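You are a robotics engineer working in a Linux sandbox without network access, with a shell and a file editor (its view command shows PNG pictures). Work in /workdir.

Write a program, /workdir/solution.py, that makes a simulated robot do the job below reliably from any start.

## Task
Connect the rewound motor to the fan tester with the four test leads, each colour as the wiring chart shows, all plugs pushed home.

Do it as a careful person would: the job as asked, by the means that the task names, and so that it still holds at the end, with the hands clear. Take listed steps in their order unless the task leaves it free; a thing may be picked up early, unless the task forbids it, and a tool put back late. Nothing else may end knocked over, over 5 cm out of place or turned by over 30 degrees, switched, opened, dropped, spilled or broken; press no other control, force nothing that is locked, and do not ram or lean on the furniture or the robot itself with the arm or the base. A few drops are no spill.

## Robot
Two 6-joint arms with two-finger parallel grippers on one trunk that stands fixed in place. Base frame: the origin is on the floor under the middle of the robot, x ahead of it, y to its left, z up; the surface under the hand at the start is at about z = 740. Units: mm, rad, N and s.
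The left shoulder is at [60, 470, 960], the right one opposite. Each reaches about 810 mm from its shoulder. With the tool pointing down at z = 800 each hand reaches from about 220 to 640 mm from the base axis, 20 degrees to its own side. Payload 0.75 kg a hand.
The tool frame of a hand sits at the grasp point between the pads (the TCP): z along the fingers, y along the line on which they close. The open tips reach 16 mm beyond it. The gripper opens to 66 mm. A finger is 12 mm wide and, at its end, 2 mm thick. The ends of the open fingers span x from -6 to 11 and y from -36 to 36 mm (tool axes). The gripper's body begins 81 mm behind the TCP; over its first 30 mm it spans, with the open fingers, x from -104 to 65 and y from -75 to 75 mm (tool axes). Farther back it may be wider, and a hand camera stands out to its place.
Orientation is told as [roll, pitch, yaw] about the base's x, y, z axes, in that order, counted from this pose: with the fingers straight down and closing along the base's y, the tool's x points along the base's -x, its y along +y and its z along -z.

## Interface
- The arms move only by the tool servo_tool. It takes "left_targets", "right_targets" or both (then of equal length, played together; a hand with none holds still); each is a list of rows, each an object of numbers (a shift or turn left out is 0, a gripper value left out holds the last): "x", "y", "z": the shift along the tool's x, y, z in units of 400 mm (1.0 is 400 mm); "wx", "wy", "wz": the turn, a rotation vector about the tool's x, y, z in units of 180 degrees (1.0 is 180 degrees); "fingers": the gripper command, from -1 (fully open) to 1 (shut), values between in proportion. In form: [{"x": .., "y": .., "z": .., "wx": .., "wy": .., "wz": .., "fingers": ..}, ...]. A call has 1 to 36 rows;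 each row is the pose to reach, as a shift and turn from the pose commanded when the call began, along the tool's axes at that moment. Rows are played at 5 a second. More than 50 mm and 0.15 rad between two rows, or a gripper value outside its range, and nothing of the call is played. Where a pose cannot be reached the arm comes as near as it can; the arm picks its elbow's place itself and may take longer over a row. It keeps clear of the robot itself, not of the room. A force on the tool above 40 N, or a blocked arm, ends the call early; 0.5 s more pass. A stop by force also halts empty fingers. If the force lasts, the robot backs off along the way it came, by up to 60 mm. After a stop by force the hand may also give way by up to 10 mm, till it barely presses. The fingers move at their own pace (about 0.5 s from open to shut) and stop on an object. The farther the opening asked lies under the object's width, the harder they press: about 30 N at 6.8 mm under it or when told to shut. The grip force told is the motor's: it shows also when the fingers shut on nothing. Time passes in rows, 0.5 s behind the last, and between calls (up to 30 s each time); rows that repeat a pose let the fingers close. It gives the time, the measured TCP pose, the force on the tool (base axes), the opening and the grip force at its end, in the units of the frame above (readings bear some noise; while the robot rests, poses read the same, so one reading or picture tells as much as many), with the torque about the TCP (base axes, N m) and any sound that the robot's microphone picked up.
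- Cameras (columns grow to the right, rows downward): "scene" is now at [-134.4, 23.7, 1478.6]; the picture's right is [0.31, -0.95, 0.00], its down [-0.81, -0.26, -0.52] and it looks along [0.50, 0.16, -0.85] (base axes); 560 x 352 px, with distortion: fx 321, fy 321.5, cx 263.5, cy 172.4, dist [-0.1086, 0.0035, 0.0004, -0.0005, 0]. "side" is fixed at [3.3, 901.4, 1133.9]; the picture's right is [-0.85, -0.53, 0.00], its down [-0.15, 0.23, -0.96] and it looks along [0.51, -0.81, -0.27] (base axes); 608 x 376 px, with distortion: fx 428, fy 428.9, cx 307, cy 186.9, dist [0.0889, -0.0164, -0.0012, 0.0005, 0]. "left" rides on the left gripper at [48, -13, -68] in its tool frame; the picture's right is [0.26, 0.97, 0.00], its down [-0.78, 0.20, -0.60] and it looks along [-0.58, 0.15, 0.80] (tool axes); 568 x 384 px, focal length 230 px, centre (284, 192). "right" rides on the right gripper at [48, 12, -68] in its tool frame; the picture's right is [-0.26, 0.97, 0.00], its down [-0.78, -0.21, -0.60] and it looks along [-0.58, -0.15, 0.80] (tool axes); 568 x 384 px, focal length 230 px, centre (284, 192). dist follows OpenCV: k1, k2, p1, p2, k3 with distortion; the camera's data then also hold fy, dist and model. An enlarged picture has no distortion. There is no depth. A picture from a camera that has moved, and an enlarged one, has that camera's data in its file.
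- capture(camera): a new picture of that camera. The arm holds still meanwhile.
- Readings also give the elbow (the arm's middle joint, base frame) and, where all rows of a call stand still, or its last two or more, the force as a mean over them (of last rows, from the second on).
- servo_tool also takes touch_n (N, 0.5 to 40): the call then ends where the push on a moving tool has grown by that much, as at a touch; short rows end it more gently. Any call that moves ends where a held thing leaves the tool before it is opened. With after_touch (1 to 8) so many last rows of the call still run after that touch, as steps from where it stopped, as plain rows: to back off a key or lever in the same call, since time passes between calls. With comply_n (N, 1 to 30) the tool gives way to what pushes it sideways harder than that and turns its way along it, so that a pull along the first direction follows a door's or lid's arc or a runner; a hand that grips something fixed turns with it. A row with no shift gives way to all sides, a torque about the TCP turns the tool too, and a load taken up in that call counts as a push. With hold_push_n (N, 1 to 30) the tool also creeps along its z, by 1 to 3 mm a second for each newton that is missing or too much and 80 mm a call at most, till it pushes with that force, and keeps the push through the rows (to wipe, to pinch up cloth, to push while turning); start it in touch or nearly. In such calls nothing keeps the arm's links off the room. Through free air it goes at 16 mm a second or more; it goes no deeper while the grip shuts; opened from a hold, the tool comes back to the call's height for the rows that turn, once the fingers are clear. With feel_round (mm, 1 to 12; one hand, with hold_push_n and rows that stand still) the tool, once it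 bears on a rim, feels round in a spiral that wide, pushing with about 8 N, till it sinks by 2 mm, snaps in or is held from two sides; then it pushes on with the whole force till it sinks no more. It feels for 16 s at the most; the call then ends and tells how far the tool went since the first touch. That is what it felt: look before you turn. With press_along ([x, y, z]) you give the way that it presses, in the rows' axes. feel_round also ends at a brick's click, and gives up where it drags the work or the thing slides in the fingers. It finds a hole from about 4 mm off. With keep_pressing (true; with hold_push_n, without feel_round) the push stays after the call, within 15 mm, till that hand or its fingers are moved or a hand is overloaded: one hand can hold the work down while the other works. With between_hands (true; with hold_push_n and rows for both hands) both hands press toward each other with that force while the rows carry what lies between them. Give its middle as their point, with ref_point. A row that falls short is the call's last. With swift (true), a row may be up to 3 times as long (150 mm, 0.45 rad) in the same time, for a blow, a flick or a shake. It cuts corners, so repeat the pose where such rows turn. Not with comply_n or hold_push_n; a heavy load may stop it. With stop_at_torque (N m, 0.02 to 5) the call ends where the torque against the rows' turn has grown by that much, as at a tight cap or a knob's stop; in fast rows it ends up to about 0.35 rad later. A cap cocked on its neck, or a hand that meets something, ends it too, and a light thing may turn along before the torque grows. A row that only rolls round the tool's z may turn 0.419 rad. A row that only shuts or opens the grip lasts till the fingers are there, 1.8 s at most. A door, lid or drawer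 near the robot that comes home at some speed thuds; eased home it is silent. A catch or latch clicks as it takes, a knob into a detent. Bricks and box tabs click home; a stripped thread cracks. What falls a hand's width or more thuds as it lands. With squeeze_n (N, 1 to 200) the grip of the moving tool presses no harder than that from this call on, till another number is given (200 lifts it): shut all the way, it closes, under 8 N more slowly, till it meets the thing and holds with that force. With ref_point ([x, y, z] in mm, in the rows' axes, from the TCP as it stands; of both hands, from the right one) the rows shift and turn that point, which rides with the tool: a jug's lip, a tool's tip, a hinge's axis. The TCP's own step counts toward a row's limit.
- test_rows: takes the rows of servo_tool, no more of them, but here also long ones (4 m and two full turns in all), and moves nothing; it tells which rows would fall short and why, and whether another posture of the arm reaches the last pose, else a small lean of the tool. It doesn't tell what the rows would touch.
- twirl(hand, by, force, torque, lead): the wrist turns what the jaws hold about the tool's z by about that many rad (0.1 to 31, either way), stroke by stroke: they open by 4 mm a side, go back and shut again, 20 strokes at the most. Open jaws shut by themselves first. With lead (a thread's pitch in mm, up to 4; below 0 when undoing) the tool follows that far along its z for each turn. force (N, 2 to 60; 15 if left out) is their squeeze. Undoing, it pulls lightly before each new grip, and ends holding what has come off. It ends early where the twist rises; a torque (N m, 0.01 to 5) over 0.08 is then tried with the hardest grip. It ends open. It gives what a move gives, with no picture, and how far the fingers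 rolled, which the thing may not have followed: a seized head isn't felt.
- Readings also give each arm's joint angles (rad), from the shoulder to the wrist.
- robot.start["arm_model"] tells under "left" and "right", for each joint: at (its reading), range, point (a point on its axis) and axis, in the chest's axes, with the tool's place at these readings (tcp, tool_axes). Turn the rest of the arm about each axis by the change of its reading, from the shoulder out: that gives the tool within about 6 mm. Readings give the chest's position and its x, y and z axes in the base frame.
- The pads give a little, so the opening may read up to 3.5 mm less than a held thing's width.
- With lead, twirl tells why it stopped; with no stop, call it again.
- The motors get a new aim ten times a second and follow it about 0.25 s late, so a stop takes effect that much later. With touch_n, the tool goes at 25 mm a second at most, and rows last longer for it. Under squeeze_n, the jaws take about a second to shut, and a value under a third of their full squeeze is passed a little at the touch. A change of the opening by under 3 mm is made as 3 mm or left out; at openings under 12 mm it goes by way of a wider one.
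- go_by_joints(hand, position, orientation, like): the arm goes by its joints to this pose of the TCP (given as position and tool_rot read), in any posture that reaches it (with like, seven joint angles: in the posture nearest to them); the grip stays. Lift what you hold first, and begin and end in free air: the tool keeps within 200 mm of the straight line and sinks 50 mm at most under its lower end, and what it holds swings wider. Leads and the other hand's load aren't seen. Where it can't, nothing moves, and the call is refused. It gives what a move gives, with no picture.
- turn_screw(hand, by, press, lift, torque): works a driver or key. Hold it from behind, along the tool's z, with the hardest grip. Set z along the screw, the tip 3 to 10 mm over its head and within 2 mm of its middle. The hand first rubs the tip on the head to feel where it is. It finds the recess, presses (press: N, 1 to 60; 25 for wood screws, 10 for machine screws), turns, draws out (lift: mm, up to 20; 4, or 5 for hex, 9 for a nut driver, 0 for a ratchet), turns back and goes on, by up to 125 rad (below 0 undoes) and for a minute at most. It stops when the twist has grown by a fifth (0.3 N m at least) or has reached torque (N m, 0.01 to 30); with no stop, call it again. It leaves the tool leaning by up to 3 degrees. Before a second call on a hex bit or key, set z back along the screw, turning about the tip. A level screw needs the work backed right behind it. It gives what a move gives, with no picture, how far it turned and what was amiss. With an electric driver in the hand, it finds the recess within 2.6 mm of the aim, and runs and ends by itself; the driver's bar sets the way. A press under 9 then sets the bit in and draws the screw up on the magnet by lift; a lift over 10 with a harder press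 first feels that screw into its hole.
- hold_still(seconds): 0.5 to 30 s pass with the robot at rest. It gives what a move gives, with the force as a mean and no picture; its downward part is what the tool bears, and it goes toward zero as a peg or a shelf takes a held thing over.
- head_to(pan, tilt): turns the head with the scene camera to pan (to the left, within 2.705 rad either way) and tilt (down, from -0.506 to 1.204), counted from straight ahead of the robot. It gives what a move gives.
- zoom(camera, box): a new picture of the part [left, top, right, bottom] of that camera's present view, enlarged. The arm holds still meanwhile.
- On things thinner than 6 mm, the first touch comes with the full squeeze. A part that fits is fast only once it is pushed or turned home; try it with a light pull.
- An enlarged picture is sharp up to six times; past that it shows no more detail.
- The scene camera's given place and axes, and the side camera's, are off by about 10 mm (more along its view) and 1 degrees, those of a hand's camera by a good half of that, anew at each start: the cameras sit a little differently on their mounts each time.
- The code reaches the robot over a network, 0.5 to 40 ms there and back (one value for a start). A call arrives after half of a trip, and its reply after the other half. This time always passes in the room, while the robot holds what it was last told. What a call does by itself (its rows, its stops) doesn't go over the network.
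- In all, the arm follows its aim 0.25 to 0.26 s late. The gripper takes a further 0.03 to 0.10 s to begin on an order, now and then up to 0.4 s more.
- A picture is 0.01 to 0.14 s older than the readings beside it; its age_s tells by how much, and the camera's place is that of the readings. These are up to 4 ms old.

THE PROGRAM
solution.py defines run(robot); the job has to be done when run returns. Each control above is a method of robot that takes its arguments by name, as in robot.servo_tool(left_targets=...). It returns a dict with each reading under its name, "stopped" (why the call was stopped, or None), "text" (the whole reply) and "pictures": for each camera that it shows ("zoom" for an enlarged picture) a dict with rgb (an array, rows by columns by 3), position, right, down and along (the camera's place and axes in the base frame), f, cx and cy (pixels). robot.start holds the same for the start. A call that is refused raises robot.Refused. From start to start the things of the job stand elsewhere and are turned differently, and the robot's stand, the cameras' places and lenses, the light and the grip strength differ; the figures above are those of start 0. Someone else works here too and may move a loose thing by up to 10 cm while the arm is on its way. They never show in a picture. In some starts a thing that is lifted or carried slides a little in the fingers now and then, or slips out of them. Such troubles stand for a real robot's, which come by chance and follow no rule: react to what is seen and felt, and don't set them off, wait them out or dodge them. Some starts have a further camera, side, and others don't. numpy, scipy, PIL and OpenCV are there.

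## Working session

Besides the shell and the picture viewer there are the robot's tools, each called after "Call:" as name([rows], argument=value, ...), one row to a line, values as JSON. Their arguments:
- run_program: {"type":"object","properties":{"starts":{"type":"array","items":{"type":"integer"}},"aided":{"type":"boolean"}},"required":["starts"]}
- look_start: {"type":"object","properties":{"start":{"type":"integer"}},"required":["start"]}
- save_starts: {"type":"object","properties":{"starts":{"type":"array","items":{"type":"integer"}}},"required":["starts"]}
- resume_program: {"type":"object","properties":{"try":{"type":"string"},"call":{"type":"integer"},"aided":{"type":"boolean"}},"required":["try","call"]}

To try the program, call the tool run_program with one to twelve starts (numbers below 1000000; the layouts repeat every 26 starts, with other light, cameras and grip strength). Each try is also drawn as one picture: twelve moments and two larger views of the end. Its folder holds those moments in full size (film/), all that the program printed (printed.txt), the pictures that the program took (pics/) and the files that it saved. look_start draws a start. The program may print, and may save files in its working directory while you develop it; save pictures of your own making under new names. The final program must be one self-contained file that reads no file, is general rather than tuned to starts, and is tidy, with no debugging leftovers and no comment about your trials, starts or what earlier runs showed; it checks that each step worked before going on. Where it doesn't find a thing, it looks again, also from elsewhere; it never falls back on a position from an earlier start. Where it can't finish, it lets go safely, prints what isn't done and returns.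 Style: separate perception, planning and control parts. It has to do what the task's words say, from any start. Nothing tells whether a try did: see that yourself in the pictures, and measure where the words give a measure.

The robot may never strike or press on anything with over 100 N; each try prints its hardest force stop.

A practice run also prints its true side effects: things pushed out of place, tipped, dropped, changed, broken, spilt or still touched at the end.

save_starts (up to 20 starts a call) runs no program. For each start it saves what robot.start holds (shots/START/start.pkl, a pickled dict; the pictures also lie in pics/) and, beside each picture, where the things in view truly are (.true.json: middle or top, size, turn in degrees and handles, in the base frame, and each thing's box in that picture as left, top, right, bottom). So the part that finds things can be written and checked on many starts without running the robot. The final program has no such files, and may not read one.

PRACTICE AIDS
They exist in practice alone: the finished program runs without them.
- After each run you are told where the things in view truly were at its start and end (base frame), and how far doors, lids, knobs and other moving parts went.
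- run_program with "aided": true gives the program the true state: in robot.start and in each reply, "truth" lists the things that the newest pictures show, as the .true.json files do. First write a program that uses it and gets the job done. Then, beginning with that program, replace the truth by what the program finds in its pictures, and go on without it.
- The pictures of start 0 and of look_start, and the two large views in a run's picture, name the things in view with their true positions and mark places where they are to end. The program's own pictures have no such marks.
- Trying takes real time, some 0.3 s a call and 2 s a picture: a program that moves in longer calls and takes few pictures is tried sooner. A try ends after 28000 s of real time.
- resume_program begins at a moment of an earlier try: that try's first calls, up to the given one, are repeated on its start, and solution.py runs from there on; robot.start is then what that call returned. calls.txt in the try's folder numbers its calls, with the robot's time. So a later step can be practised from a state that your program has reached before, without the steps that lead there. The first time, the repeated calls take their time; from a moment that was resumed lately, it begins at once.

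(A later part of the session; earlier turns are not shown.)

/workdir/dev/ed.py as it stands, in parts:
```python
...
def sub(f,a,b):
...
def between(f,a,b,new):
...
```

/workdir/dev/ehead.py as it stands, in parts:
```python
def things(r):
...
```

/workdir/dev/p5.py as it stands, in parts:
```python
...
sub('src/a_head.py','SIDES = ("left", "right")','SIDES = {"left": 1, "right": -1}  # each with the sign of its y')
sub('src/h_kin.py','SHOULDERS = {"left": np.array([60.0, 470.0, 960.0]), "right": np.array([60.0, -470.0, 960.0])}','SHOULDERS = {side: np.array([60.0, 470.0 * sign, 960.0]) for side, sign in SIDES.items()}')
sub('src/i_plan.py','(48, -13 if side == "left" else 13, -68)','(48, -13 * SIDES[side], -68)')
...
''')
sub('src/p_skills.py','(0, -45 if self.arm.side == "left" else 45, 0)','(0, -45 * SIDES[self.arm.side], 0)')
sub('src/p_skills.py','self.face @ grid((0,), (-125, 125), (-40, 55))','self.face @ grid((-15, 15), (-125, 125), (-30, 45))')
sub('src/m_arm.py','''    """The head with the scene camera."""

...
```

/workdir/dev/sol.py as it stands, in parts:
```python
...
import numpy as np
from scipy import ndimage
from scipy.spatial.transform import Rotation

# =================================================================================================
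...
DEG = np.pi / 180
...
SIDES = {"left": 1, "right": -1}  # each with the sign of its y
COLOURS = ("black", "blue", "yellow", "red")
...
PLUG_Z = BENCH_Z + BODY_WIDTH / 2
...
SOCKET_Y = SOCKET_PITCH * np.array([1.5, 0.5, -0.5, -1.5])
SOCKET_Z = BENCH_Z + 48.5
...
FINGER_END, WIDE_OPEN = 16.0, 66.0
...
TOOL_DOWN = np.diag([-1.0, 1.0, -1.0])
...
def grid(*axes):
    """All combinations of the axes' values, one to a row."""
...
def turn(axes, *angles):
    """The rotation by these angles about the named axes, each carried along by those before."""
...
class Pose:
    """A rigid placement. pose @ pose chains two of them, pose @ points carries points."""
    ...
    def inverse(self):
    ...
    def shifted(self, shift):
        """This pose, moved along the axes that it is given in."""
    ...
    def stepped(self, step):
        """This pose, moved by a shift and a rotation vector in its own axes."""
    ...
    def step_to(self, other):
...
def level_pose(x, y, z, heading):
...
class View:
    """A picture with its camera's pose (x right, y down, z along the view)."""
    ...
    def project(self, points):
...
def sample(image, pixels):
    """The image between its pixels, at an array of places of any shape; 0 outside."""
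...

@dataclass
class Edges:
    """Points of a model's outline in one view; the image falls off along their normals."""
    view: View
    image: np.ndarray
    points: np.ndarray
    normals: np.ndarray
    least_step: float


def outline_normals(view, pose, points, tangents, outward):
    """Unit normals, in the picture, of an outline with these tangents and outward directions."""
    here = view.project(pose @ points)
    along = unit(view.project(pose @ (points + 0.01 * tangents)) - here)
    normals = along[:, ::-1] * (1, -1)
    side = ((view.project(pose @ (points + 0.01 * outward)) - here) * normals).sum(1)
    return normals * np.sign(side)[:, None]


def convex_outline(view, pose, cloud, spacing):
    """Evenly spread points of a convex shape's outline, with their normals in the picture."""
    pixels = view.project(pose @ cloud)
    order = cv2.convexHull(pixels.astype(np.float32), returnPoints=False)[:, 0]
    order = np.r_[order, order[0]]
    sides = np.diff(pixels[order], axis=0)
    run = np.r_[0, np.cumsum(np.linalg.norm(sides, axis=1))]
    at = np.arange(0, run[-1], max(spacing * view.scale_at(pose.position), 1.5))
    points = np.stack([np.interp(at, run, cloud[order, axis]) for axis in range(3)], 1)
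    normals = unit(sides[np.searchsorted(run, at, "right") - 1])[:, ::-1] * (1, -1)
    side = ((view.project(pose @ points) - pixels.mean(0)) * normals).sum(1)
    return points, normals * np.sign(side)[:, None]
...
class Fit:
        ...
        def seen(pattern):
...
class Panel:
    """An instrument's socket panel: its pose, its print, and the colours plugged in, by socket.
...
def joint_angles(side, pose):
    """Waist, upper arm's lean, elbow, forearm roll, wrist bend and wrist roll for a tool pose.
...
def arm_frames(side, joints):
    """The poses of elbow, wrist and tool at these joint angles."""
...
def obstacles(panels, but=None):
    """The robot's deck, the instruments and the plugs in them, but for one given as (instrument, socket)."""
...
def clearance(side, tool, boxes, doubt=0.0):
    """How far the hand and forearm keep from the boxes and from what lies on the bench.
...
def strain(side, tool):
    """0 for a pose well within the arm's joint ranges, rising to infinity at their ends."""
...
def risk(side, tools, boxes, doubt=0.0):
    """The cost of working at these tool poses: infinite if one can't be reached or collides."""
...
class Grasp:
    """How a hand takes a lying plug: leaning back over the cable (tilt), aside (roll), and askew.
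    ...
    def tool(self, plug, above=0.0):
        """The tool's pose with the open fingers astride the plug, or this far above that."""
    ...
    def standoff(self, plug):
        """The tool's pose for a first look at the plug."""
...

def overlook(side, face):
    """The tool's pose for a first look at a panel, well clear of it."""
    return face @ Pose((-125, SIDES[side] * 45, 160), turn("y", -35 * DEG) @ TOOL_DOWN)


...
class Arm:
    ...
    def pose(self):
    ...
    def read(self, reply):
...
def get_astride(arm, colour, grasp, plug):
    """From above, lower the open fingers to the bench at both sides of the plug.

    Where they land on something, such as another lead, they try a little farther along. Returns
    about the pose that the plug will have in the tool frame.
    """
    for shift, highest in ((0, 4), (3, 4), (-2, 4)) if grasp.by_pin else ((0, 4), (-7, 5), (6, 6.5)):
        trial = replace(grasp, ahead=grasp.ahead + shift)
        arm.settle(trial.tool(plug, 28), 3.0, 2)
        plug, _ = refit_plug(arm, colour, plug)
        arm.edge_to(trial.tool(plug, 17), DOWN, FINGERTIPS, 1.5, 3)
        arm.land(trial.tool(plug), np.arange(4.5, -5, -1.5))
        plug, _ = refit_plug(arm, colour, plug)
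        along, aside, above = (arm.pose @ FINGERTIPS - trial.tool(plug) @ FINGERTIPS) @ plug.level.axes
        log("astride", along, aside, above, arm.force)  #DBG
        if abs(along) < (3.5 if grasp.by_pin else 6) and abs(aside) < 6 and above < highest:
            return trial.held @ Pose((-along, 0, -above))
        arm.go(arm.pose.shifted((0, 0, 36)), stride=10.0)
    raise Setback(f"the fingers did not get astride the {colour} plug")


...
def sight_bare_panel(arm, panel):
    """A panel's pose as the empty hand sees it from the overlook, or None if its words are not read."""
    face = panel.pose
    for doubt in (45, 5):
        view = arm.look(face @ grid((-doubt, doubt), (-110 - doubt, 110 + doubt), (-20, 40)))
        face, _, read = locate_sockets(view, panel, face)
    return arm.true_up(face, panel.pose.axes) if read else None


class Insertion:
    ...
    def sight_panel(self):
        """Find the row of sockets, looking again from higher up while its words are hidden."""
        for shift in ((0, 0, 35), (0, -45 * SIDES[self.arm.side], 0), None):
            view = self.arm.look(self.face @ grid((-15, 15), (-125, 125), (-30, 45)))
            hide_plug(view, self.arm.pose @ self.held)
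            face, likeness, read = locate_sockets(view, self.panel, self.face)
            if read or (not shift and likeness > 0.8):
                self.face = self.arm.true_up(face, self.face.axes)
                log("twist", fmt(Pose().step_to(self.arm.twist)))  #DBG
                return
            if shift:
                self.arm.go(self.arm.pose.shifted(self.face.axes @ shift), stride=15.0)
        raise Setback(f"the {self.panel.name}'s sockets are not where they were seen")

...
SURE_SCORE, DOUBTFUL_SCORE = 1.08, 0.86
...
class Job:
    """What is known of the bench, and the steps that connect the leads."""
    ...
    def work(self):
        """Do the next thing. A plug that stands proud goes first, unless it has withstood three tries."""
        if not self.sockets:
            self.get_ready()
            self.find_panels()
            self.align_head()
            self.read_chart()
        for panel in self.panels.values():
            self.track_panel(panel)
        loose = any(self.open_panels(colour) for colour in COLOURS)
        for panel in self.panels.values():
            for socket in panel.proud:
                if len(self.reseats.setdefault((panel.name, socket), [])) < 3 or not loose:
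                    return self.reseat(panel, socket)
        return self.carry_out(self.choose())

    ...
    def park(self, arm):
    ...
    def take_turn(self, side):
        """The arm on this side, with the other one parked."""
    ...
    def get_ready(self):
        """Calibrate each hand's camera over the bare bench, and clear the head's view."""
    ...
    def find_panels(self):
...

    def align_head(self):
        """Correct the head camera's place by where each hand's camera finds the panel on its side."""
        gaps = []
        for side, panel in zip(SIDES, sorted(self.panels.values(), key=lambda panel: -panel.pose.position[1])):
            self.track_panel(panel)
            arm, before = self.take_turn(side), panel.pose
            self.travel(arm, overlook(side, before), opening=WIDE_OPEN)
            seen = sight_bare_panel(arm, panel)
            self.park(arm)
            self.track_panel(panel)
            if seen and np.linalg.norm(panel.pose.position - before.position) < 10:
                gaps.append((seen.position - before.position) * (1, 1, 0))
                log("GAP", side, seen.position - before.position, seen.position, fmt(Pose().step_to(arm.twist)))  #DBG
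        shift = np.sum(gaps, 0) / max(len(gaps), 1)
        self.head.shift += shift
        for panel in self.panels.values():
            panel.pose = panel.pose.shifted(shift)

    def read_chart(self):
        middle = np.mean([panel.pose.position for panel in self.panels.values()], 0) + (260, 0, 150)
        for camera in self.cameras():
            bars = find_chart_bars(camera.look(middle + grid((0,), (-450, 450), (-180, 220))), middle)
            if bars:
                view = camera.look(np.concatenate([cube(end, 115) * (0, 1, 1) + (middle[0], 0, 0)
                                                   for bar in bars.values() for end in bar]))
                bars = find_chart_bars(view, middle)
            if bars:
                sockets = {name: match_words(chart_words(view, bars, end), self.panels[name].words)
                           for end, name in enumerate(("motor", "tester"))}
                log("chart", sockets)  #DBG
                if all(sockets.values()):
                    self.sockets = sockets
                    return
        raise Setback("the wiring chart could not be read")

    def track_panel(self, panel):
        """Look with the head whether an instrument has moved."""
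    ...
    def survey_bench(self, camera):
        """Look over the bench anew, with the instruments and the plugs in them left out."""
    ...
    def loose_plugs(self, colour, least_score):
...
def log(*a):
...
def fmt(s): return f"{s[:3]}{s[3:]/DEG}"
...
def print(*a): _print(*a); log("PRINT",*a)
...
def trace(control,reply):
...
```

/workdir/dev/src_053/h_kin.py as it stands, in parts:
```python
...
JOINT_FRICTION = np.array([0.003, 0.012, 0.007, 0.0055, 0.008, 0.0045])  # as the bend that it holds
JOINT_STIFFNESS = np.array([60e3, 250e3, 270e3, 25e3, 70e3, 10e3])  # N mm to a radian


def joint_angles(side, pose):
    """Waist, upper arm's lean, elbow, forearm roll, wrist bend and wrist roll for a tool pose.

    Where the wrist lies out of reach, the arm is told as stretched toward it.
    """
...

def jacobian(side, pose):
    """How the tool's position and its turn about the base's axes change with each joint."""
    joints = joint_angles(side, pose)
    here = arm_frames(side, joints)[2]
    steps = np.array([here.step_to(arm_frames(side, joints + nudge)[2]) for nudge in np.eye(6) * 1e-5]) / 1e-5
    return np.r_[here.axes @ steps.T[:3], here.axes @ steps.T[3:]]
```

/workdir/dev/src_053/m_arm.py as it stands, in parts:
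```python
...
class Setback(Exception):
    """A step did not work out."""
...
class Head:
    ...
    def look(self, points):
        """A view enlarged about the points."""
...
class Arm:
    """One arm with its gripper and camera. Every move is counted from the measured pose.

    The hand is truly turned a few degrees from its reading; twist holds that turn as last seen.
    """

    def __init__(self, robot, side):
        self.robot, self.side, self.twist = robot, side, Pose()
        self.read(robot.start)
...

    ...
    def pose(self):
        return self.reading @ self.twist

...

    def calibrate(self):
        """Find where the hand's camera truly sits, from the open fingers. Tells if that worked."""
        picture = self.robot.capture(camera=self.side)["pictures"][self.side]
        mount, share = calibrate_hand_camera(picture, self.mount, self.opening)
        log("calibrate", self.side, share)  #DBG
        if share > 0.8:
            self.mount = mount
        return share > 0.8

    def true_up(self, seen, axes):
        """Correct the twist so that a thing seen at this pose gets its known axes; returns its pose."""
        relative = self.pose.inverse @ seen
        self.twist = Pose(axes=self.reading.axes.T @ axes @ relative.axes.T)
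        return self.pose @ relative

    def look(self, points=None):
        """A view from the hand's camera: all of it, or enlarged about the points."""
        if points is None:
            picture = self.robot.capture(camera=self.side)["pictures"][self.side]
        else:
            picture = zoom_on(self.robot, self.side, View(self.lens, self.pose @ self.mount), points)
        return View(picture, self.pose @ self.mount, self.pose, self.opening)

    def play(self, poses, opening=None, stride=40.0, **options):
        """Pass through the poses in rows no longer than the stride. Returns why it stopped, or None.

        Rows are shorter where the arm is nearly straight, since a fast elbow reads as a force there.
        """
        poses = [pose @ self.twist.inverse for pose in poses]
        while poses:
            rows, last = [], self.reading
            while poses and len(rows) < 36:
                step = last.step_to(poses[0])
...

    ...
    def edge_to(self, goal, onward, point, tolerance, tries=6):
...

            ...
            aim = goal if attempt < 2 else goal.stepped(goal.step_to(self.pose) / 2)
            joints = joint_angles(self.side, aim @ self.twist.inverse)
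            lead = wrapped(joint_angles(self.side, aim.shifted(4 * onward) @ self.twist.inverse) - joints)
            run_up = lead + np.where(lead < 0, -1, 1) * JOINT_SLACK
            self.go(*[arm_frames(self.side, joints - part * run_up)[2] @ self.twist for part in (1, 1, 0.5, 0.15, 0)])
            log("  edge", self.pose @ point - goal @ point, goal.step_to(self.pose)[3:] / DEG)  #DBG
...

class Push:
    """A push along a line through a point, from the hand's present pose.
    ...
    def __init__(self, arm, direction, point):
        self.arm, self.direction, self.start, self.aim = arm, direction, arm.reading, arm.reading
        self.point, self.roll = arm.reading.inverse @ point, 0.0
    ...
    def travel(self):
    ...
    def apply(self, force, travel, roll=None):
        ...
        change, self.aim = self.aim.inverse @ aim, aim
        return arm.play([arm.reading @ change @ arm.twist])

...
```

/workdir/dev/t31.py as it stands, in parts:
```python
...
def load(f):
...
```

```bash
cd /workdir/dev; ls ../shots | head -30; python3 - <<'EOF'
import json,glob
for s in range(20):
    f=glob.glob(f'/workdir/shots/{s}/**/*scene.true.json',recursive=True)
    if not f: continue
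    t=json.load(open(f[0])); t=t['things'] if isinstance(t,dict) else t
    print(s,[(x['name'][:6],[round(c) for c in x['centre']],x.get('yaw')) for x in t if 'motor' in x['name'] and 'centre' in x or 'tester' in x['name'] and 'centre' in x])
EOF
grep -h GAP ../runs/05[03]*/log.txt; grep -h "^panel" ../runs/05[03]*/log.txt
```

```text
0
1
10
11
12
13
14
15
16
17
18
19
2
3
4
5
6
7
8
9
0 [('rewoun', [608, 296, 805], -82.0), ('fan te', [626, 34, 815], -104.0)]
1 [('fan te', [533, -48, 815], -91.0), ('rewoun', [558, 204, 805], -75.0)]
2 [('fan te', [577, -27, 815], -88.0), ('rewoun', [558, 225, 805], -91.0)]
3 [('rewoun', [596, 171, 805], -83.0), ('fan te', [624, -74, 815], -98.0)]
4 [('fan te', [621, 28, 815], -98.0)]
5 [('rewoun', [584, 110, 805], -95.0), ('fan te', [591, -136, 815], -94.0)]
6 [('fan te', [580, -60, 815], -93.0)]
7 [('rewoun', [507, 118, 805], -90.0), ('fan te', [503, -128, 815], -103.0)]
8 [('fan te', [550, -46, 815], -104.0), ('rewoun', [565, 212, 805], -79.0)]
9 [('rewoun', [527, 141, 805], -89.0), ('fan te', [528, -116, 815], -92.0)]
10 [('rewoun', [571, 236, 805], -79.0), ('fan te', [588, -11, 815], -86.0)]
11 [('fan te', [592, -28, 815], -92.0), ('rewoun', [571, 220, 805], -94.0)]
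12 [('rewoun', [559, 168, 805], -74.0), ('fan te', [539, -79, 815], -88.0)]
13 [('fan te', [586, -82, 815], -96.0), ('rewoun', [608, 168, 805], -93.0)]
14 [('fan te', [571, -14, 815], -82.0), ('rewoun', [576, 239, 805], -88.0)]
15 [('fan te', [555, -73, 815], -98.0), ('rewoun', [575, 176, 805], -96.0)]
16 [('fan te', [590, -26, 815], -94.0), ('rewoun', [578, 211, 805], -92.0)]
17 [('fan te', [622, -9, 815], -89.0)]
18 [('fan te', [582, -71, 815], -87.0), ('rewoun', [597, 190, 805], -80.0)]
19 [('rewoun', [618, 272, 805], -74.0), ('fan te', [622, 26, 815], -84.0)]
GAP left [13.7 20.6  3.1] [490.4 188.3 791.6] [0. 0. 0.][ 0.6 -2.2  1.6]
GAP right [ 7.5  8.9 -1.4] [465.6 -49.2 787.1] [0. 0. 0.][ 1.5 -3.2 -0.5]
GAP left [24.3 -8.8 11.1] [508.3 170.1 799.6] [0. 0. 0.][-0.4  2.3 -5.4]
GAP right [11.6  2.  -1.2] [487.  -58.7 787.3] [0. 0. 0.][ 1.8 -1.6 -4.4]
GAP left [-45.5  18.6   1.9] [528.3 175.4 790.4] [0. 0. 0.][-0.7 -0.1  2.3]
GAP right [-38.9  29.6   4.9] [523.7 -71.4 793.4] [0. 0. 0.][0.2 1.6 3.5]
GAP left [-6.7  8.7  1.6] [485.  222.9 790.1] [0. 0. 0.][-0.2 -0.1  3. ]
GAP right [-2.7 14.8  2.3] [510.5 -25.7 790.8] [0. 0. 0.][ 3.   0.1 -1.6]
GAP left [-3.5 -1.3 -1.7] [518.6 164.3 786.8] [0. 0. 0.][-2.  -3.6  4.7]
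GAP right [10.6 -0.5  9.6] [567.4 -60.9 798.1] [0. 0. 0.][-0.   2.9  3.2]
GAP left [ 26.7 -11.1  14.1] [537.8 246.7 802.6] [0. 0. 0.][-1.5  3.1 -8.5]
GAP right [15.1 -6.7 -1.6] [557.9  34.4 786.9] [0. 0. 0.][ 1.2 -2.9 -3.7]
GAP left [24.4 13.8  3.9] [521.1 116.9 792.4] [0. 0. 0.][2.1 1.  1.1]
GAP right [14.7  5.1  0.3] [ 529.  -134.6  788.8] [0. 0. 0.][-0.6 -1.2 -1.4]
GAP left [  2.1 -11.3   4.4] [437.6 114.9 792.9] [0. 0. 0.][ 0.4 -0.9  1.9]
GAP right [  6.8 -18.9   3.1] [ 446.7 -121.9  791.6] [0. 0. 0.][-0.7 -0.7 -3. ]
GAP left [27.  14.8  7.2] [501.2 156.  795.7] [0. 0. 0.][1.6 0.8 3.4]
GAP right [19.9 10.7  4.4] [482.1 -82.3 792.9] [0. 0. 0.][-1.5  0.4  0.7]
GAP left [-6.7  9.1  1.8] [485.1 223.3 790.3] [0. 0. 0.][-0.2  0.   3.1]
GAP right [-2.7 15.   2.7] [510.6 -25.5 791.2] [0. 0. 0.][ 2.9  0.  -1.5]
GAP left [-3.2 -1.  -2.1] [518.9 164.6 786.4] [0. 0. 0.][-1.9 -3.6  4.6]
GAP right [10.4 -0.8  9.3] [567.2 -61.2 797.8] [0. 0. 0.][-0.1  2.8  3.1]
GAP left [ 27.4 -11.5  14.9] [538.2 246.5 803.4] [0. 0. 0.][-1.7  3.2 -8.5]
GAP right [14.7 -6.6 -1.8] [557.6  34.5 786.7] [0. 0. 0.][ 1.2 -2.9 -3.8]
panel motor 0.97 [476.6 167.7 788.5] 14.75
panel tester 0.99 [458.1 -58.1 788.5] -1.23
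panel motor 0.85 [484.  178.9 788.5] -5.91
panel tester 0.92 [475.4 -60.8 788.5] -7.40
panel motor 0.99 [573.8 156.8 788.5] 9.40
panel tester 0.99 [ 562.5 -100.9  788.5] 2.17
panel tester 1.00 [513.3 -40.5 788.5] 1.28
panel motor 1.00 [491.8 214.2 788.5] -2.17
panel motor 1.00 [522.1 165.6 788.5] 6.35
panel tester 0.99 [556.8 -60.4 788.5] -8.32
panel tester 0.99 [542.8  41.1 788.5] -6.98
panel motor 0.97 [511.1 257.8 788.5] 6.84
panel motor 0.98 [496.6 103.1 788.5] -5.04
panel tester 1.00 [ 514.3 -139.7  788.5] -3.17
panel motor 0.99 [435.5 126.2 788.5] -0.01
panel tester 0.98 [ 439.9 -103.   788.5] -13.22
panel motor 0.98 [474.2 141.2 788.5] 16.53
panel tester 0.98 [462.2 -93.  788.5] 2.61
panel tester 1.00 [513.3 -40.5 788.5] 1.28
panel motor 1.00 [491.8 214.2 788.5] -2.17
panel motor 1.00 [522.1 165.6 788.5] 6.35
panel tester 0.99 [556.8 -60.4 788.5] -8.32
panel tester 0.99 [542.9  41.1 788.5] -6.95
panel motor 0.98 [510.9 258.  788.5] 6.82
```

```bash
cd /workdir/dev; cat > t34.py <<'EOF'
from sol import *
import sol,pickle,sys
sol.log=lambda *a:None
D=pickle.load(open('cal3.pkl','rb'))
M={};L={}
for v in D['views']: M[v['side']]=Pose(*v['mount']); L[v['side']]=dict(v['pic'],rgb=np.zeros((384,568,3)))
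lay=[((490,188,15),(465,-49,-1)),((438,115,0),(447,-122,-13)),((538,247,7),(558,34,-7)),((521,117,-5),(529,-135,-3)),((560,280,16),(560,26,6))]
def panels(l): return [Panel(n,level_pose(x,y,SOCKET_Z,h*DEG),None,None) for n,(x,y,h) in zip(('motor','tester'),l)]
def vp(side,face,az,yaw,roll,back,up,tilt):
    s=SIDES[side]
    return face@Pose(axes=turn('z',s*az*DEG))@Pose((-back,s*20,up),turn('zxy',s*yaw*DEG,s*roll*DEG,-tilt*DEG)@TOOL_DOWN)
PTS=grid((0,),SOCKET_Y,(0,))
def ok(side,P,own,c):
    p=P[(side=='right')==own]; tool=vp(side,p.pose,*c)
    if strain(side,tool)>1 or clearance(side,tool,obstacles(P))<45: return False
    view=View(L[side],tool@M[side],tool,66.0); pts=p.pose@grid((0,),np.arange(-95,96,19),(-15,30))
    px=view.project(pts)
    return (px>25).all() and (px<view.size-25).all() and sample(view.clear,px).mean()>0.93
C=[(own,*c) for own in (1,0) for c in grid((-50,-25,0,25),(-40,-20,0,20,40),(-25,0,25),(125,170),(90,160),(20,35,50))]
good={}
for side in SIDES:
    good[side]=[c for c in C if all(ok(side,panels(l),c[0],c[1:]) for l in lay)]
    print(side,len(good[side]),sum(c[0]==0 for c in good[side]))
both=[c for c in good['left'] if c in good['right']]; print(len(both),sum(c[0]==0 for c in both))
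pickle.dump((good,both),open('views.pkl','wb'))
EOF
time python3 t34.py
```

```text
left 248 83
right 116 0
95 0
real	0m4.972s
user	0m4.991s
sys	0m0.103s
```

```bash
cd /workdir/dev; cat > t35.py <<'EOF'
exec(open('t34.py').read().split('C=[')[0])
good,both=pickle.load(open('views.pkl','rb'))
# params: 6 left,6 right, shift 2, head turn 1, head scale 1, panel errors 2x3
prior=np.r_[np.tile([1.4,1.4,1.2,4,1.5,1.2],2)*DEG,20,20,1*DEG,0.012,[2,2,0.7*DEG]*2]
def world(p,pt): # true place of what the head puts at pt
    c=np.array([500,80,pt[2]]); return c+turn('z',p[14])@(pt-c)*(1+p[15])+(p[12],p[13],0)
def cam(side,tool,p):
    k=6*(side=='right'); return arm_frames(side,joint_angles(side,tool)+p[k:k+6])[2]@M[side]
def J(f,n=len(prior)):
    z=f(np.zeros(n)); return np.stack([(f(np.eye(n)[i]*prior[i]*1e-3)-z)/1e-3 for i in range(n)],1)
def info(side,P,c):
    i=int((side=='right')==c[0]); face=P[i].pose; tool=vp(side,face,*c[1:])
    def pix(camera,pts): l=camera.inverse@pts; return (l[:,:2]/l[:,2:]*230).ravel()
    def f(p):
        e=p[16+3*i:19+3*i]; fc=level_pose(*(world(p,face.position)+(e[0],e[1],0)),face.heading+p[14]+e[2])
        return pix(cam(side,tool,p),fc@PTS)
    A=J(f); c0=tool@M[side]
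    N=np.stack([(pix(c0.stepped(s*1e-3),face@PTS)-pix(c0,face@PTS))/1e-3 for s in np.diag([1,1,1,.005,.005,.005])],1)
    return A.T@np.linalg.inv(N@N.T+np.eye(8)*0.2**2)@A
T=[]
for side,s in SIDES.items():
    for x,y,h,t in ((380,330,0,25),(340,330,90,20),(380,200,0,35),(380,200,-45,20),(380,200,-90,20),(380,50,-90,35),(330,100,0,20)):
        plug=level_pose(x,y*s+40,PLUG_Z,h*s*DEG); tool=Grasp(side,t*DEG).standoff(plug)
        if strain(side,tool)==np.inf: continue
        def f(p):
            c=cam(side,tool,p); w=world(p,plug.position); return (c.inverse@w)[:2]
        T.append(J(f))
T=np.concatenate(T)
for name,cands in (('own only, mirrored',[[(s,c) for s in SIDES] for c in both]),):
  P=[panels(l) for l in lay[:3]]
  I={k:[sum(info(s,p,c) for s,c in cc) for p in P] for k,cc in enumerate(cands)}
  H=[np.eye(len(prior))]*3
  err=lambda H:np.sqrt(np.mean([np.trace(T@np.linalg.inv(h)@T.T)/len(T)*2 for h in H]))
  print(name,err(H))
  for n in range(6):
    k=min(I,key=lambda k:err([h+i for h,i in zip(H,I[k])])); H=[h+i for h,i in zip(H,I[k])]
    print('  ',np.array(cands[k][0][1]),err(H),(np.sqrt(np.diag(np.linalg.inv(H[0])))*prior)[:12]/DEG)
  for c in good['left']:
    pass
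  k=min((c for c in good['left'] if c[0]==0),key=lambda c:err([h+info('left',p,c) for h,p in zip(H,P)])); print(k,err([h+info('left',p,k) for h,p in zip(H,P)]))
EOF
time python3 t35.py
```

```text
own only, mirrored 33.33078512364336
   [  1. -50.  40.   0. 125. 160.  20.] 6.956005831565689 [0.8 0.8 0.9 1.2 1.2 1.1 0.7 0.7 1.  1.2 1.2 1.1]
   [  1. -25.  20.   0. 125.  90.  50.] 4.062564599788469 [0.5 0.6 0.8 0.4 0.4 0.5 0.5 0.6 0.8 0.3 0.3 0.6]
   [  1. -50. -40. -25. 170. 160.  50.] 3.5164117776831327 [0.4 0.4 0.5 0.2 0.2 0.4 0.3 0.4 0.5 0.2 0.2 0.4]
   [  1.   0. -40.  25. 170.  90.  20.] 3.402289354043467 [0.4 0.4 0.4 0.2 0.2 0.3 0.3 0.4 0.5 0.2 0.2 0.3]
   [  1. -50.   0. -25. 170. 160.  50.] 3.3251413795718214 [0.4 0.3 0.4 0.2 0.2 0.3 0.3 0.3 0.4 0.2 0.2 0.3]
   [  1.   0.  20. -25. 170.  90.  35.] 3.2807630538945842 [0.4 0.3 0.3 0.2 0.2 0.3 0.3 0.3 0.4 0.2 0.2 0.3]
(0, np.float64(-50.0), np.float64(40.0), np.float64(-25.0), np.float64(125.0), np.float64(90.0), np.float64(20.0)) 3.0346125028474593
real	0m2.467s
user	0m2.640s
sys	0m0.028s
```

```bash
cd /workdir/dev; cat ed.py; python3 - <<'EOF'
from ed import *
sub('a_head','from scipy import ndimage\n','from scipy import ndimage\nfrom scipy.optimize import least_squares\n')
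sub('h_kin','''def jacobian(side, pose):''','''def offset_pose(side, pose, offsets):
    """Where a tool pose comes to lie when the joints are turned by these offsets."""
    joints = joint_angles(side, pose)
    return pose @ arm_frames(side, joints)[2].inverse @ arm_frames(side, joints + offsets)[2]


def jacobian(side, pose):''')
open('src/h_kin.py','a').write('''

@dataclass
class Sighting:
    """A panel's pose as the head saw it and, in the tool frame, as a hand did at this reading."""
    side: str
    reading: Pose
    by_head: Pose
    by_hand: Pose


def fit_offsets(sightings):
    """The offsets of the joints' readings, by side, and the head camera's shift that make sightings agree.

    Each hand sights one panel, which the head may have put a little wrong on top of that shift.
    """
    spread = np.r_[OFFSET_SPREAD, 3, 3, 0, 0, 0, DEG]

    def unpack(values):
        offsets, errors = np.hsplit(values[2:].reshape(2, -1) * spread, 2)
        return dict(zip(SIDES, offsets)), np.r_[values[:2] * HEAD_SPREAD, 0], dict(zip(SIDES, errors))

    def misses(values):
        offsets, shift, errors = unpack(values)
        return np.concatenate([values] + [
            (offset_pose(s.side, s.reading, offsets[s.side]) @ s.by_hand).step_to(
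                s.by_head.shifted(shift).stepped(errors[s.side])) / SIGHTING_SPREAD for s in sightings])

    return unpack(least_squares(misses, np.zeros(2 + 2 * len(spread)), loss="soft_l1", f_scale=2.0).x)[:2]
''')
sub('h_kin','''# N mm to a radian
''','''# N mm to a radian

# The usual errors: of the joints' readings, of the head's view of the bench, of a panel's pose as a hand sees it.
OFFSET_SPREAD = np.array([1.4, 1.4, 1.2, 4.0, 1.5, 1.2]) * DEG
HEAD_SPREAD = 20.0
SIGHTING_SPREAD = np.array([1.5, 1.5, 1.5, 0.4 * DEG, 3 * DEG, 0.6 * DEG])
''')
between('i_plan','def overlook(side, face):','@dataclass\nclass Approach','''def overlooks(side, face):
    """Tool poses, in unlike postures of the arm, from which an empty hand sees a panel; the safest first."""
    views = ((-10, 0, 0, 35, 125, 160), (-35, 35, 0, 20, 125, 160), (-35, -30, -25, 45, 170, 160),
             (0, -40, 25, 20, 170, 100), (-25, 20, 0, 50, 135, 95), (-50, 40, 0, 20, 125, 160), (-50, -40, -25, 50, 170, 160))
    mirror = SIDES[side] * DEG
    return [face @ Pose(axes=turn("z", mirror * round_by))
            @ Pose((-back, SIDES[side] * 20, up), turn("zxy", mirror * yaw, mirror * roll, -tilt * DEG) @ TOOL_DOWN)
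            for round_by, yaw, roll, tilt, back, up in views]


''')
sub('m_arm','''    The hand is truly turned a few degrees from its reading; twist holds that turn as last seen.''','''    The joints truly stand a few degrees from their readings, by the offsets.''')
sub('m_arm','self.robot, self.side, self.twist = robot, side, Pose()','self.robot, self.side, self.offsets = robot, side, np.zeros(6)')
sub('m_arm','return self.reading @ self.twist','return offset_pose(self.side, self.reading, self.offsets)')
between('m_arm','    def true_up(self, seen, axes):','    def look(self, points=None):','')
sub('m_arm','poses = [pose @ self.twist.inverse for pose in poses]','poses = [offset_pose(self.side, pose, -self.offsets) for pose in poses]')
sub('m_arm','joints = joint_angles(self.side, aim @ self.twist.inverse)','joints = joint_angles(self.side, aim)')
sub('m_arm','aim.shifted(4 * onward) @ self.twist.inverse)','aim.shifted(4 * onward))')
sub('m_arm','[2] @ self.twist for part','[2] for part')
s=open('src/m_arm.py').read(); i=s.index('class Push:')
s=s[:i]+s[i:].replace('arm.reading','arm.pose').replace(' @ arm.twist','')
open('src/m_arm.py','w').write(s)
sub('p_skills','''    """A panel's pose as the empty hand sees it from the overlook, or None if its words are not read."""''','''    """A panel's pose as the empty hand sees it from an overlook, or None if its words are not read."""''')
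sub('p_skills','return arm.true_up(face, panel.pose.axes) if read else None','return face if read else None')
sub('p_skills','''                self.face = self.arm.true_up(face, self.face.axes)
                log("twist", fmt(Pose().step_to(self.arm.twist)))  #DBG
''','''                log("twist", fmt(self.face.step_to(face)))  #DBG
                self.face = face
''')
between('t_job','    def align_head(self):','    def read_chart(self):','''    def calibrate(self):
        """Find the joints' offsets and the head's shift, from how each hand sees the panel on its side."""
        sightings = []
        self.adopt(*fit_offsets(sightings))
        for side, panel in zip(SIDES, sorted(self.panels.values(), key=lambda panel: -panel.pose.position[1])):
            self.track_panel(panel)
            arm, by_head = self.take_turn(side), panel.pose.shifted(-self.head.shift)
            for overlook in overlooks(side, Pose()):
                if risk(side, [panel.pose @ overlook], self.boxes, doubt=20.0) < np.inf:
                    self.travel(arm, panel.pose @ overlook, opening=WIDE_OPEN)
                    if seen := sight_bare_panel(arm, panel):
                        log("GAP", side, fmt(panel.pose.step_to(seen)))  #DBG
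                        sightings.append(Sighting(side, arm.reading, by_head, arm.pose.inverse @ seen))
                        self.adopt(*fit_offsets(sightings))
                    else: log("GAP", side, "not seen")  #DBG
            self.park(arm)
            self.track_panel(panel)
            self.sightings = sightings  #DBG
            if np.linalg.norm(panel.pose.position - self.head.shift - by_head.position) > 8:
                raise Setback(f"the {panel.name} was moved while the hand looked at it")

    def adopt(self, offsets, shift):
        """Take on the joints' offsets and the head's shift."""
        log("adopt", offsets["left"] / DEG, offsets["right"] / DEG, shift)  #DBG
        for side, arm in self.arms.items():
            arm.offsets = offsets[side]
        for panel in self.panels.values():
            panel.pose = panel.pose.shifted(shift - self.head.shift)
        self.head.shift = shift

''')
sub('t_job','self.align_head()','self.calibrate()')
EOF
grep -n twist src/*; cat > e20.py <<'EOF'
import pickle
def run(robot):
    job=Job(robot); job.get_ready(); job.find_panels(); job.calibrate()
    P=lambda p:(p.position,p.axes)
    job.survey_bench(job.head)
    pl={c:[P(p) for p in job.loose_plugs(c,SURE_SCORE)] for c in COLOURS}
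    pickle.dump(dict(s=[(s.side,P(s.reading),P(s.by_head),P(s.by_hand)) for s in job.sightings],plugs=pl,shift=job.head.shift,truth=things(robot.capture(camera='scene'))),open('sight.pkl','wb'))
EOF
./build.sh ehead.py e20.py
```

```text
def path(f): return f if '.' in f else f'/workdir/dev/src/{f}.py'
def sub(f,a,b):
    f=path(f); s=open(f).read(); assert s.count(a)==1,(f,a,s.count(a)); open(f,'w').write(s.replace(a,b))
def between(f,a,b,new):
    f=path(f); s=open(f).read(); i=s.index(a); j=s.index(b,i) if b else len(s); open(f,'w').write(s[:i]+new+s[j:])
src/p_skills.py:200:                log("twist", fmt(self.face.step_to(face)))  #DBG
```

Call:
run_program(starts=[3,4,16], aided=true)

```text
start 3: the program ran to its end; ended at 177 s after 72 calls; force stops 0; side effects: none; picture: runs/055_start3/film.png
truly, at the start (base frame, mm): yellow test lead middle [371.0, 111.0, 743.0]; yellow test plug middle [388.0, 383.0, 746.0], turned -9.0 degrees; yellow test plug middle [345.0, -158.0, 746.0], turned -178.0 degrees; black test lead middle [468.0, 157.0, 743.0]; black test plug middle [428.0, 415.0, 746.0], turned 126.0 degrees; black test plug middle [509.0, -99.0, 746.0], turned -35.0 degrees; red test lead middle [382.0, 8.0, 743.0]; red test plug middle [356.0, 277.0, 746.0], turned -100.0 degrees; red test plug middle [415.0, -260.0, 746.0], turned -32.0 degrees; blue test lead middle [476.0, 91.0, 743.0]; blue test plug middle [503.0, 350.0, 746.0], turned -77.0 degrees; blue test plug middle [456.0, -167.0, 746.0], turned -121.0 degrees; rewound motor middle [596.0, 171.0, 805.0], turned -83.0 degrees; fan tester middle [624.0, -74.0, 815.0], turned -98.0 degrees
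truly, at the end (base frame, mm): yellow test lead middle [371.0, 111.0, 743.0]; yellow test plug middle [388.0, 383.0, 746.0], turned -9.0 degrees; yellow test plug middle [345.0, -158.0, 746.0], turned -178.0 degrees; black test lead middle [468.0, 157.0, 743.0]; black test plug middle [428.0, 415.0, 746.0], turned 126.0 degrees; black test plug middle [509.0, -99.0, 746.0], turned -35.0 degrees; red test lead middle [382.0, 8.0, 743.0]; red test plug middle [356.0, 277.0, 746.0], turned -100.0 degrees; red test plug middle [415.0, -260.0, 746.0], turned -32.0 degrees; blue test lead middle [476.0, 91.0, 743.0]; blue test plug middle [503.0, 350.0, 746.0], turned -77.0 degrees; blue test plug middle [456.0, -167.0, 746.0], turned -121.0 degrees; knurled thumb screw middle [342.0, -572.0, 757.0], turned -90.0 degrees; knurled thumb screw middle [388.0, -572.0, 757.0], turned -90.0 degrees; cabin fan rotor middle [387.0, -424.0, 754.0], turned -50.0 degrees; cabin fan rear guard middle [570.0, -510.0, 762.0], turned -78.0 degrees

start 4: the program ran to its end; ended at 187 s after 74 calls; force stops 0; side effects: none; picture: runs/055_start4/film.png
truly, at the start (base frame, mm): yellow test lead middle [338.0, 212.0, 743.0]; yellow test plug middle [373.0, 481.0, 746.0], turned -33.0 degrees; yellow test plug middle [304.0, -58.0, 746.0], turned -40.0 degrees; black test lead middle [390.0, 100.0, 743.0]; black test plug middle [389.0, 360.0, 746.0], turned -96.0 degrees; black test plug middle [393.0, -160.0, 746.0], turned -27.0 degrees; red test lead middle [416.0, 162.0, 743.0]; red test plug middle [408.0, 435.0, 746.0], turned -119.0 degrees; red test plug middle [426.0, -109.0, 746.0], turned -22.0 degrees; blue test lead middle [504.0, 85.0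, 743.0]; blue test plug middle [455.0, 341.0, 746.0], turned -140.0 degrees; blue test plug middle [555.0, -169.0, 746.0], turned -7.0 degrees; cabin fan rotor middle [387.0, -324.0, 754.0], turned -50.0 degrees; fan tester middle [621.0, 28.0, 815.0], turned -98.0 degrees
truly, at the end (base frame, mm): yellow test lead middle [338.0, 212.0, 743.0]; yellow test plug middle [373.0, 481.0, 746.0], turned -33.0 degrees; yellow test plug middle [304.0, -58.0, 746.0], turned -40.0 degrees; black test lead middle [390.0, 100.0, 743.0]; black test plug middle [389.0, 360.0, 746.0], turned -96.0 degrees; black test plug middle [393.0, -160.0, 746.0], turned -27.0 degrees; red test lead middle [416.0, 162.0, 743.0]; red test plug middle [408.0, 435.0, 746.0], turned -119.0 degrees; red test plug middle [426.0, -109.0, 746.0], turned -22.0 degrees; blue test lead middle [504.0, 85.0, 743.0]; blue test plug middle [455.0, 341.0, 746.0], turned -140.0 degrees; blue test plug middle [555.0, -169.0, 746.0], turned -7.0 degrees; knurled thumb screw middle [342.0, -472.0, 757.0], turned -90.0 degrees; knurled thumb screw middle [388.0, -472.0, 757.0], turned -90.0 degrees; cabin fan rotor middle [387.0, -324.0, 754.0], turned -50.0 degrees; cabin fan rear guard middle [570.0, -410.0, 762.0], turned -78.0 degrees

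start 16: the program ran to its end; ended at 180 s after 72 calls; force stops 0; side effects: none; picture: runs/055_start16/film.png
truly, at the start (base frame, mm): yellow test lead middle [248.0, 92.0, 743.0]; yellow test plug middle [252.0, 364.0, 746.0], turned -26.0 degrees; yellow test plug middle [245.0, -180.0, 746.0], turned -33.0 degrees; black test lead middle [407.0, 56.0, 743.0]; black test plug middle [342.0, 309.0, 746.0], turned 0.0 degrees; black test plug middle [479.0, -192.0, 747.0], turned -72.0 degrees; red test lead middle [462.0, 4.0, 743.0]; red test plug middle [452.0, 277.0, 746.0], turned -122.0 degrees; red test plug middle [474.0, -267.0, 746.0], turned 27.0 degrees; blue test lead middle [357.0, 50.0, 743.0]; blue test plug middle [419.0, 303.0, 746.0], turned 174.0 degrees; blue test plug middle [323.0, -205.0, 746.0], turned -12.0 degrees; fan tester middle [590.0, -26.0, 815.0], turned -94.0 degrees; rewound motor middle [578.0, 211.0, 805.0], turned -92.0 degrees; cabin fan rotor middle [337.0, -374.0, 754.0], turned -50.0 degrees
truly, at the end (base frame, mm): yellow test lead middle [248.0, 92.0, 743.0]; yellow test plug middle [252.0, 364.0, 746.0], turned -26.0 degrees; yellow test plug middle [245.0, -180.0, 746.0], turned -33.0 degrees; black test lead middle [407.0, 56.0, 743.0]; black test plug middle [342.0, 309.0, 746.0], turned 0.0 degrees; black test plug middle [479.0, -192.0, 747.0], turned -72.0 degrees; red test lead middle [462.0, 4.0, 743.0]; red test plug middle [452.0, 277.0, 746.0], turned -122.0 degrees; red test plug middle [474.0, -267.0, 746.0], turned 27.0 degrees; blue test lead middle [357.0, 50.0, 743.0]; blue test plug middle [419.0, 303.0, 746.0], turned 174.0 degrees; blue test plug middle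 [323.0, -205.0, 746.0], turned -12.0 degrees; knurled thumb screw middle [338.0, -522.0, 757.0], turned -90.0 degrees; knurled thumb screw middle [292.0, -522.0, 757.0], turned -90.0 degrees; cabin fan rotor middle [337.0, -374.0, 754.0], turned -50.0 degrees; cabin fan rear guard middle [520.0, -460.0, 762.0], turned -78.0 degrees
```

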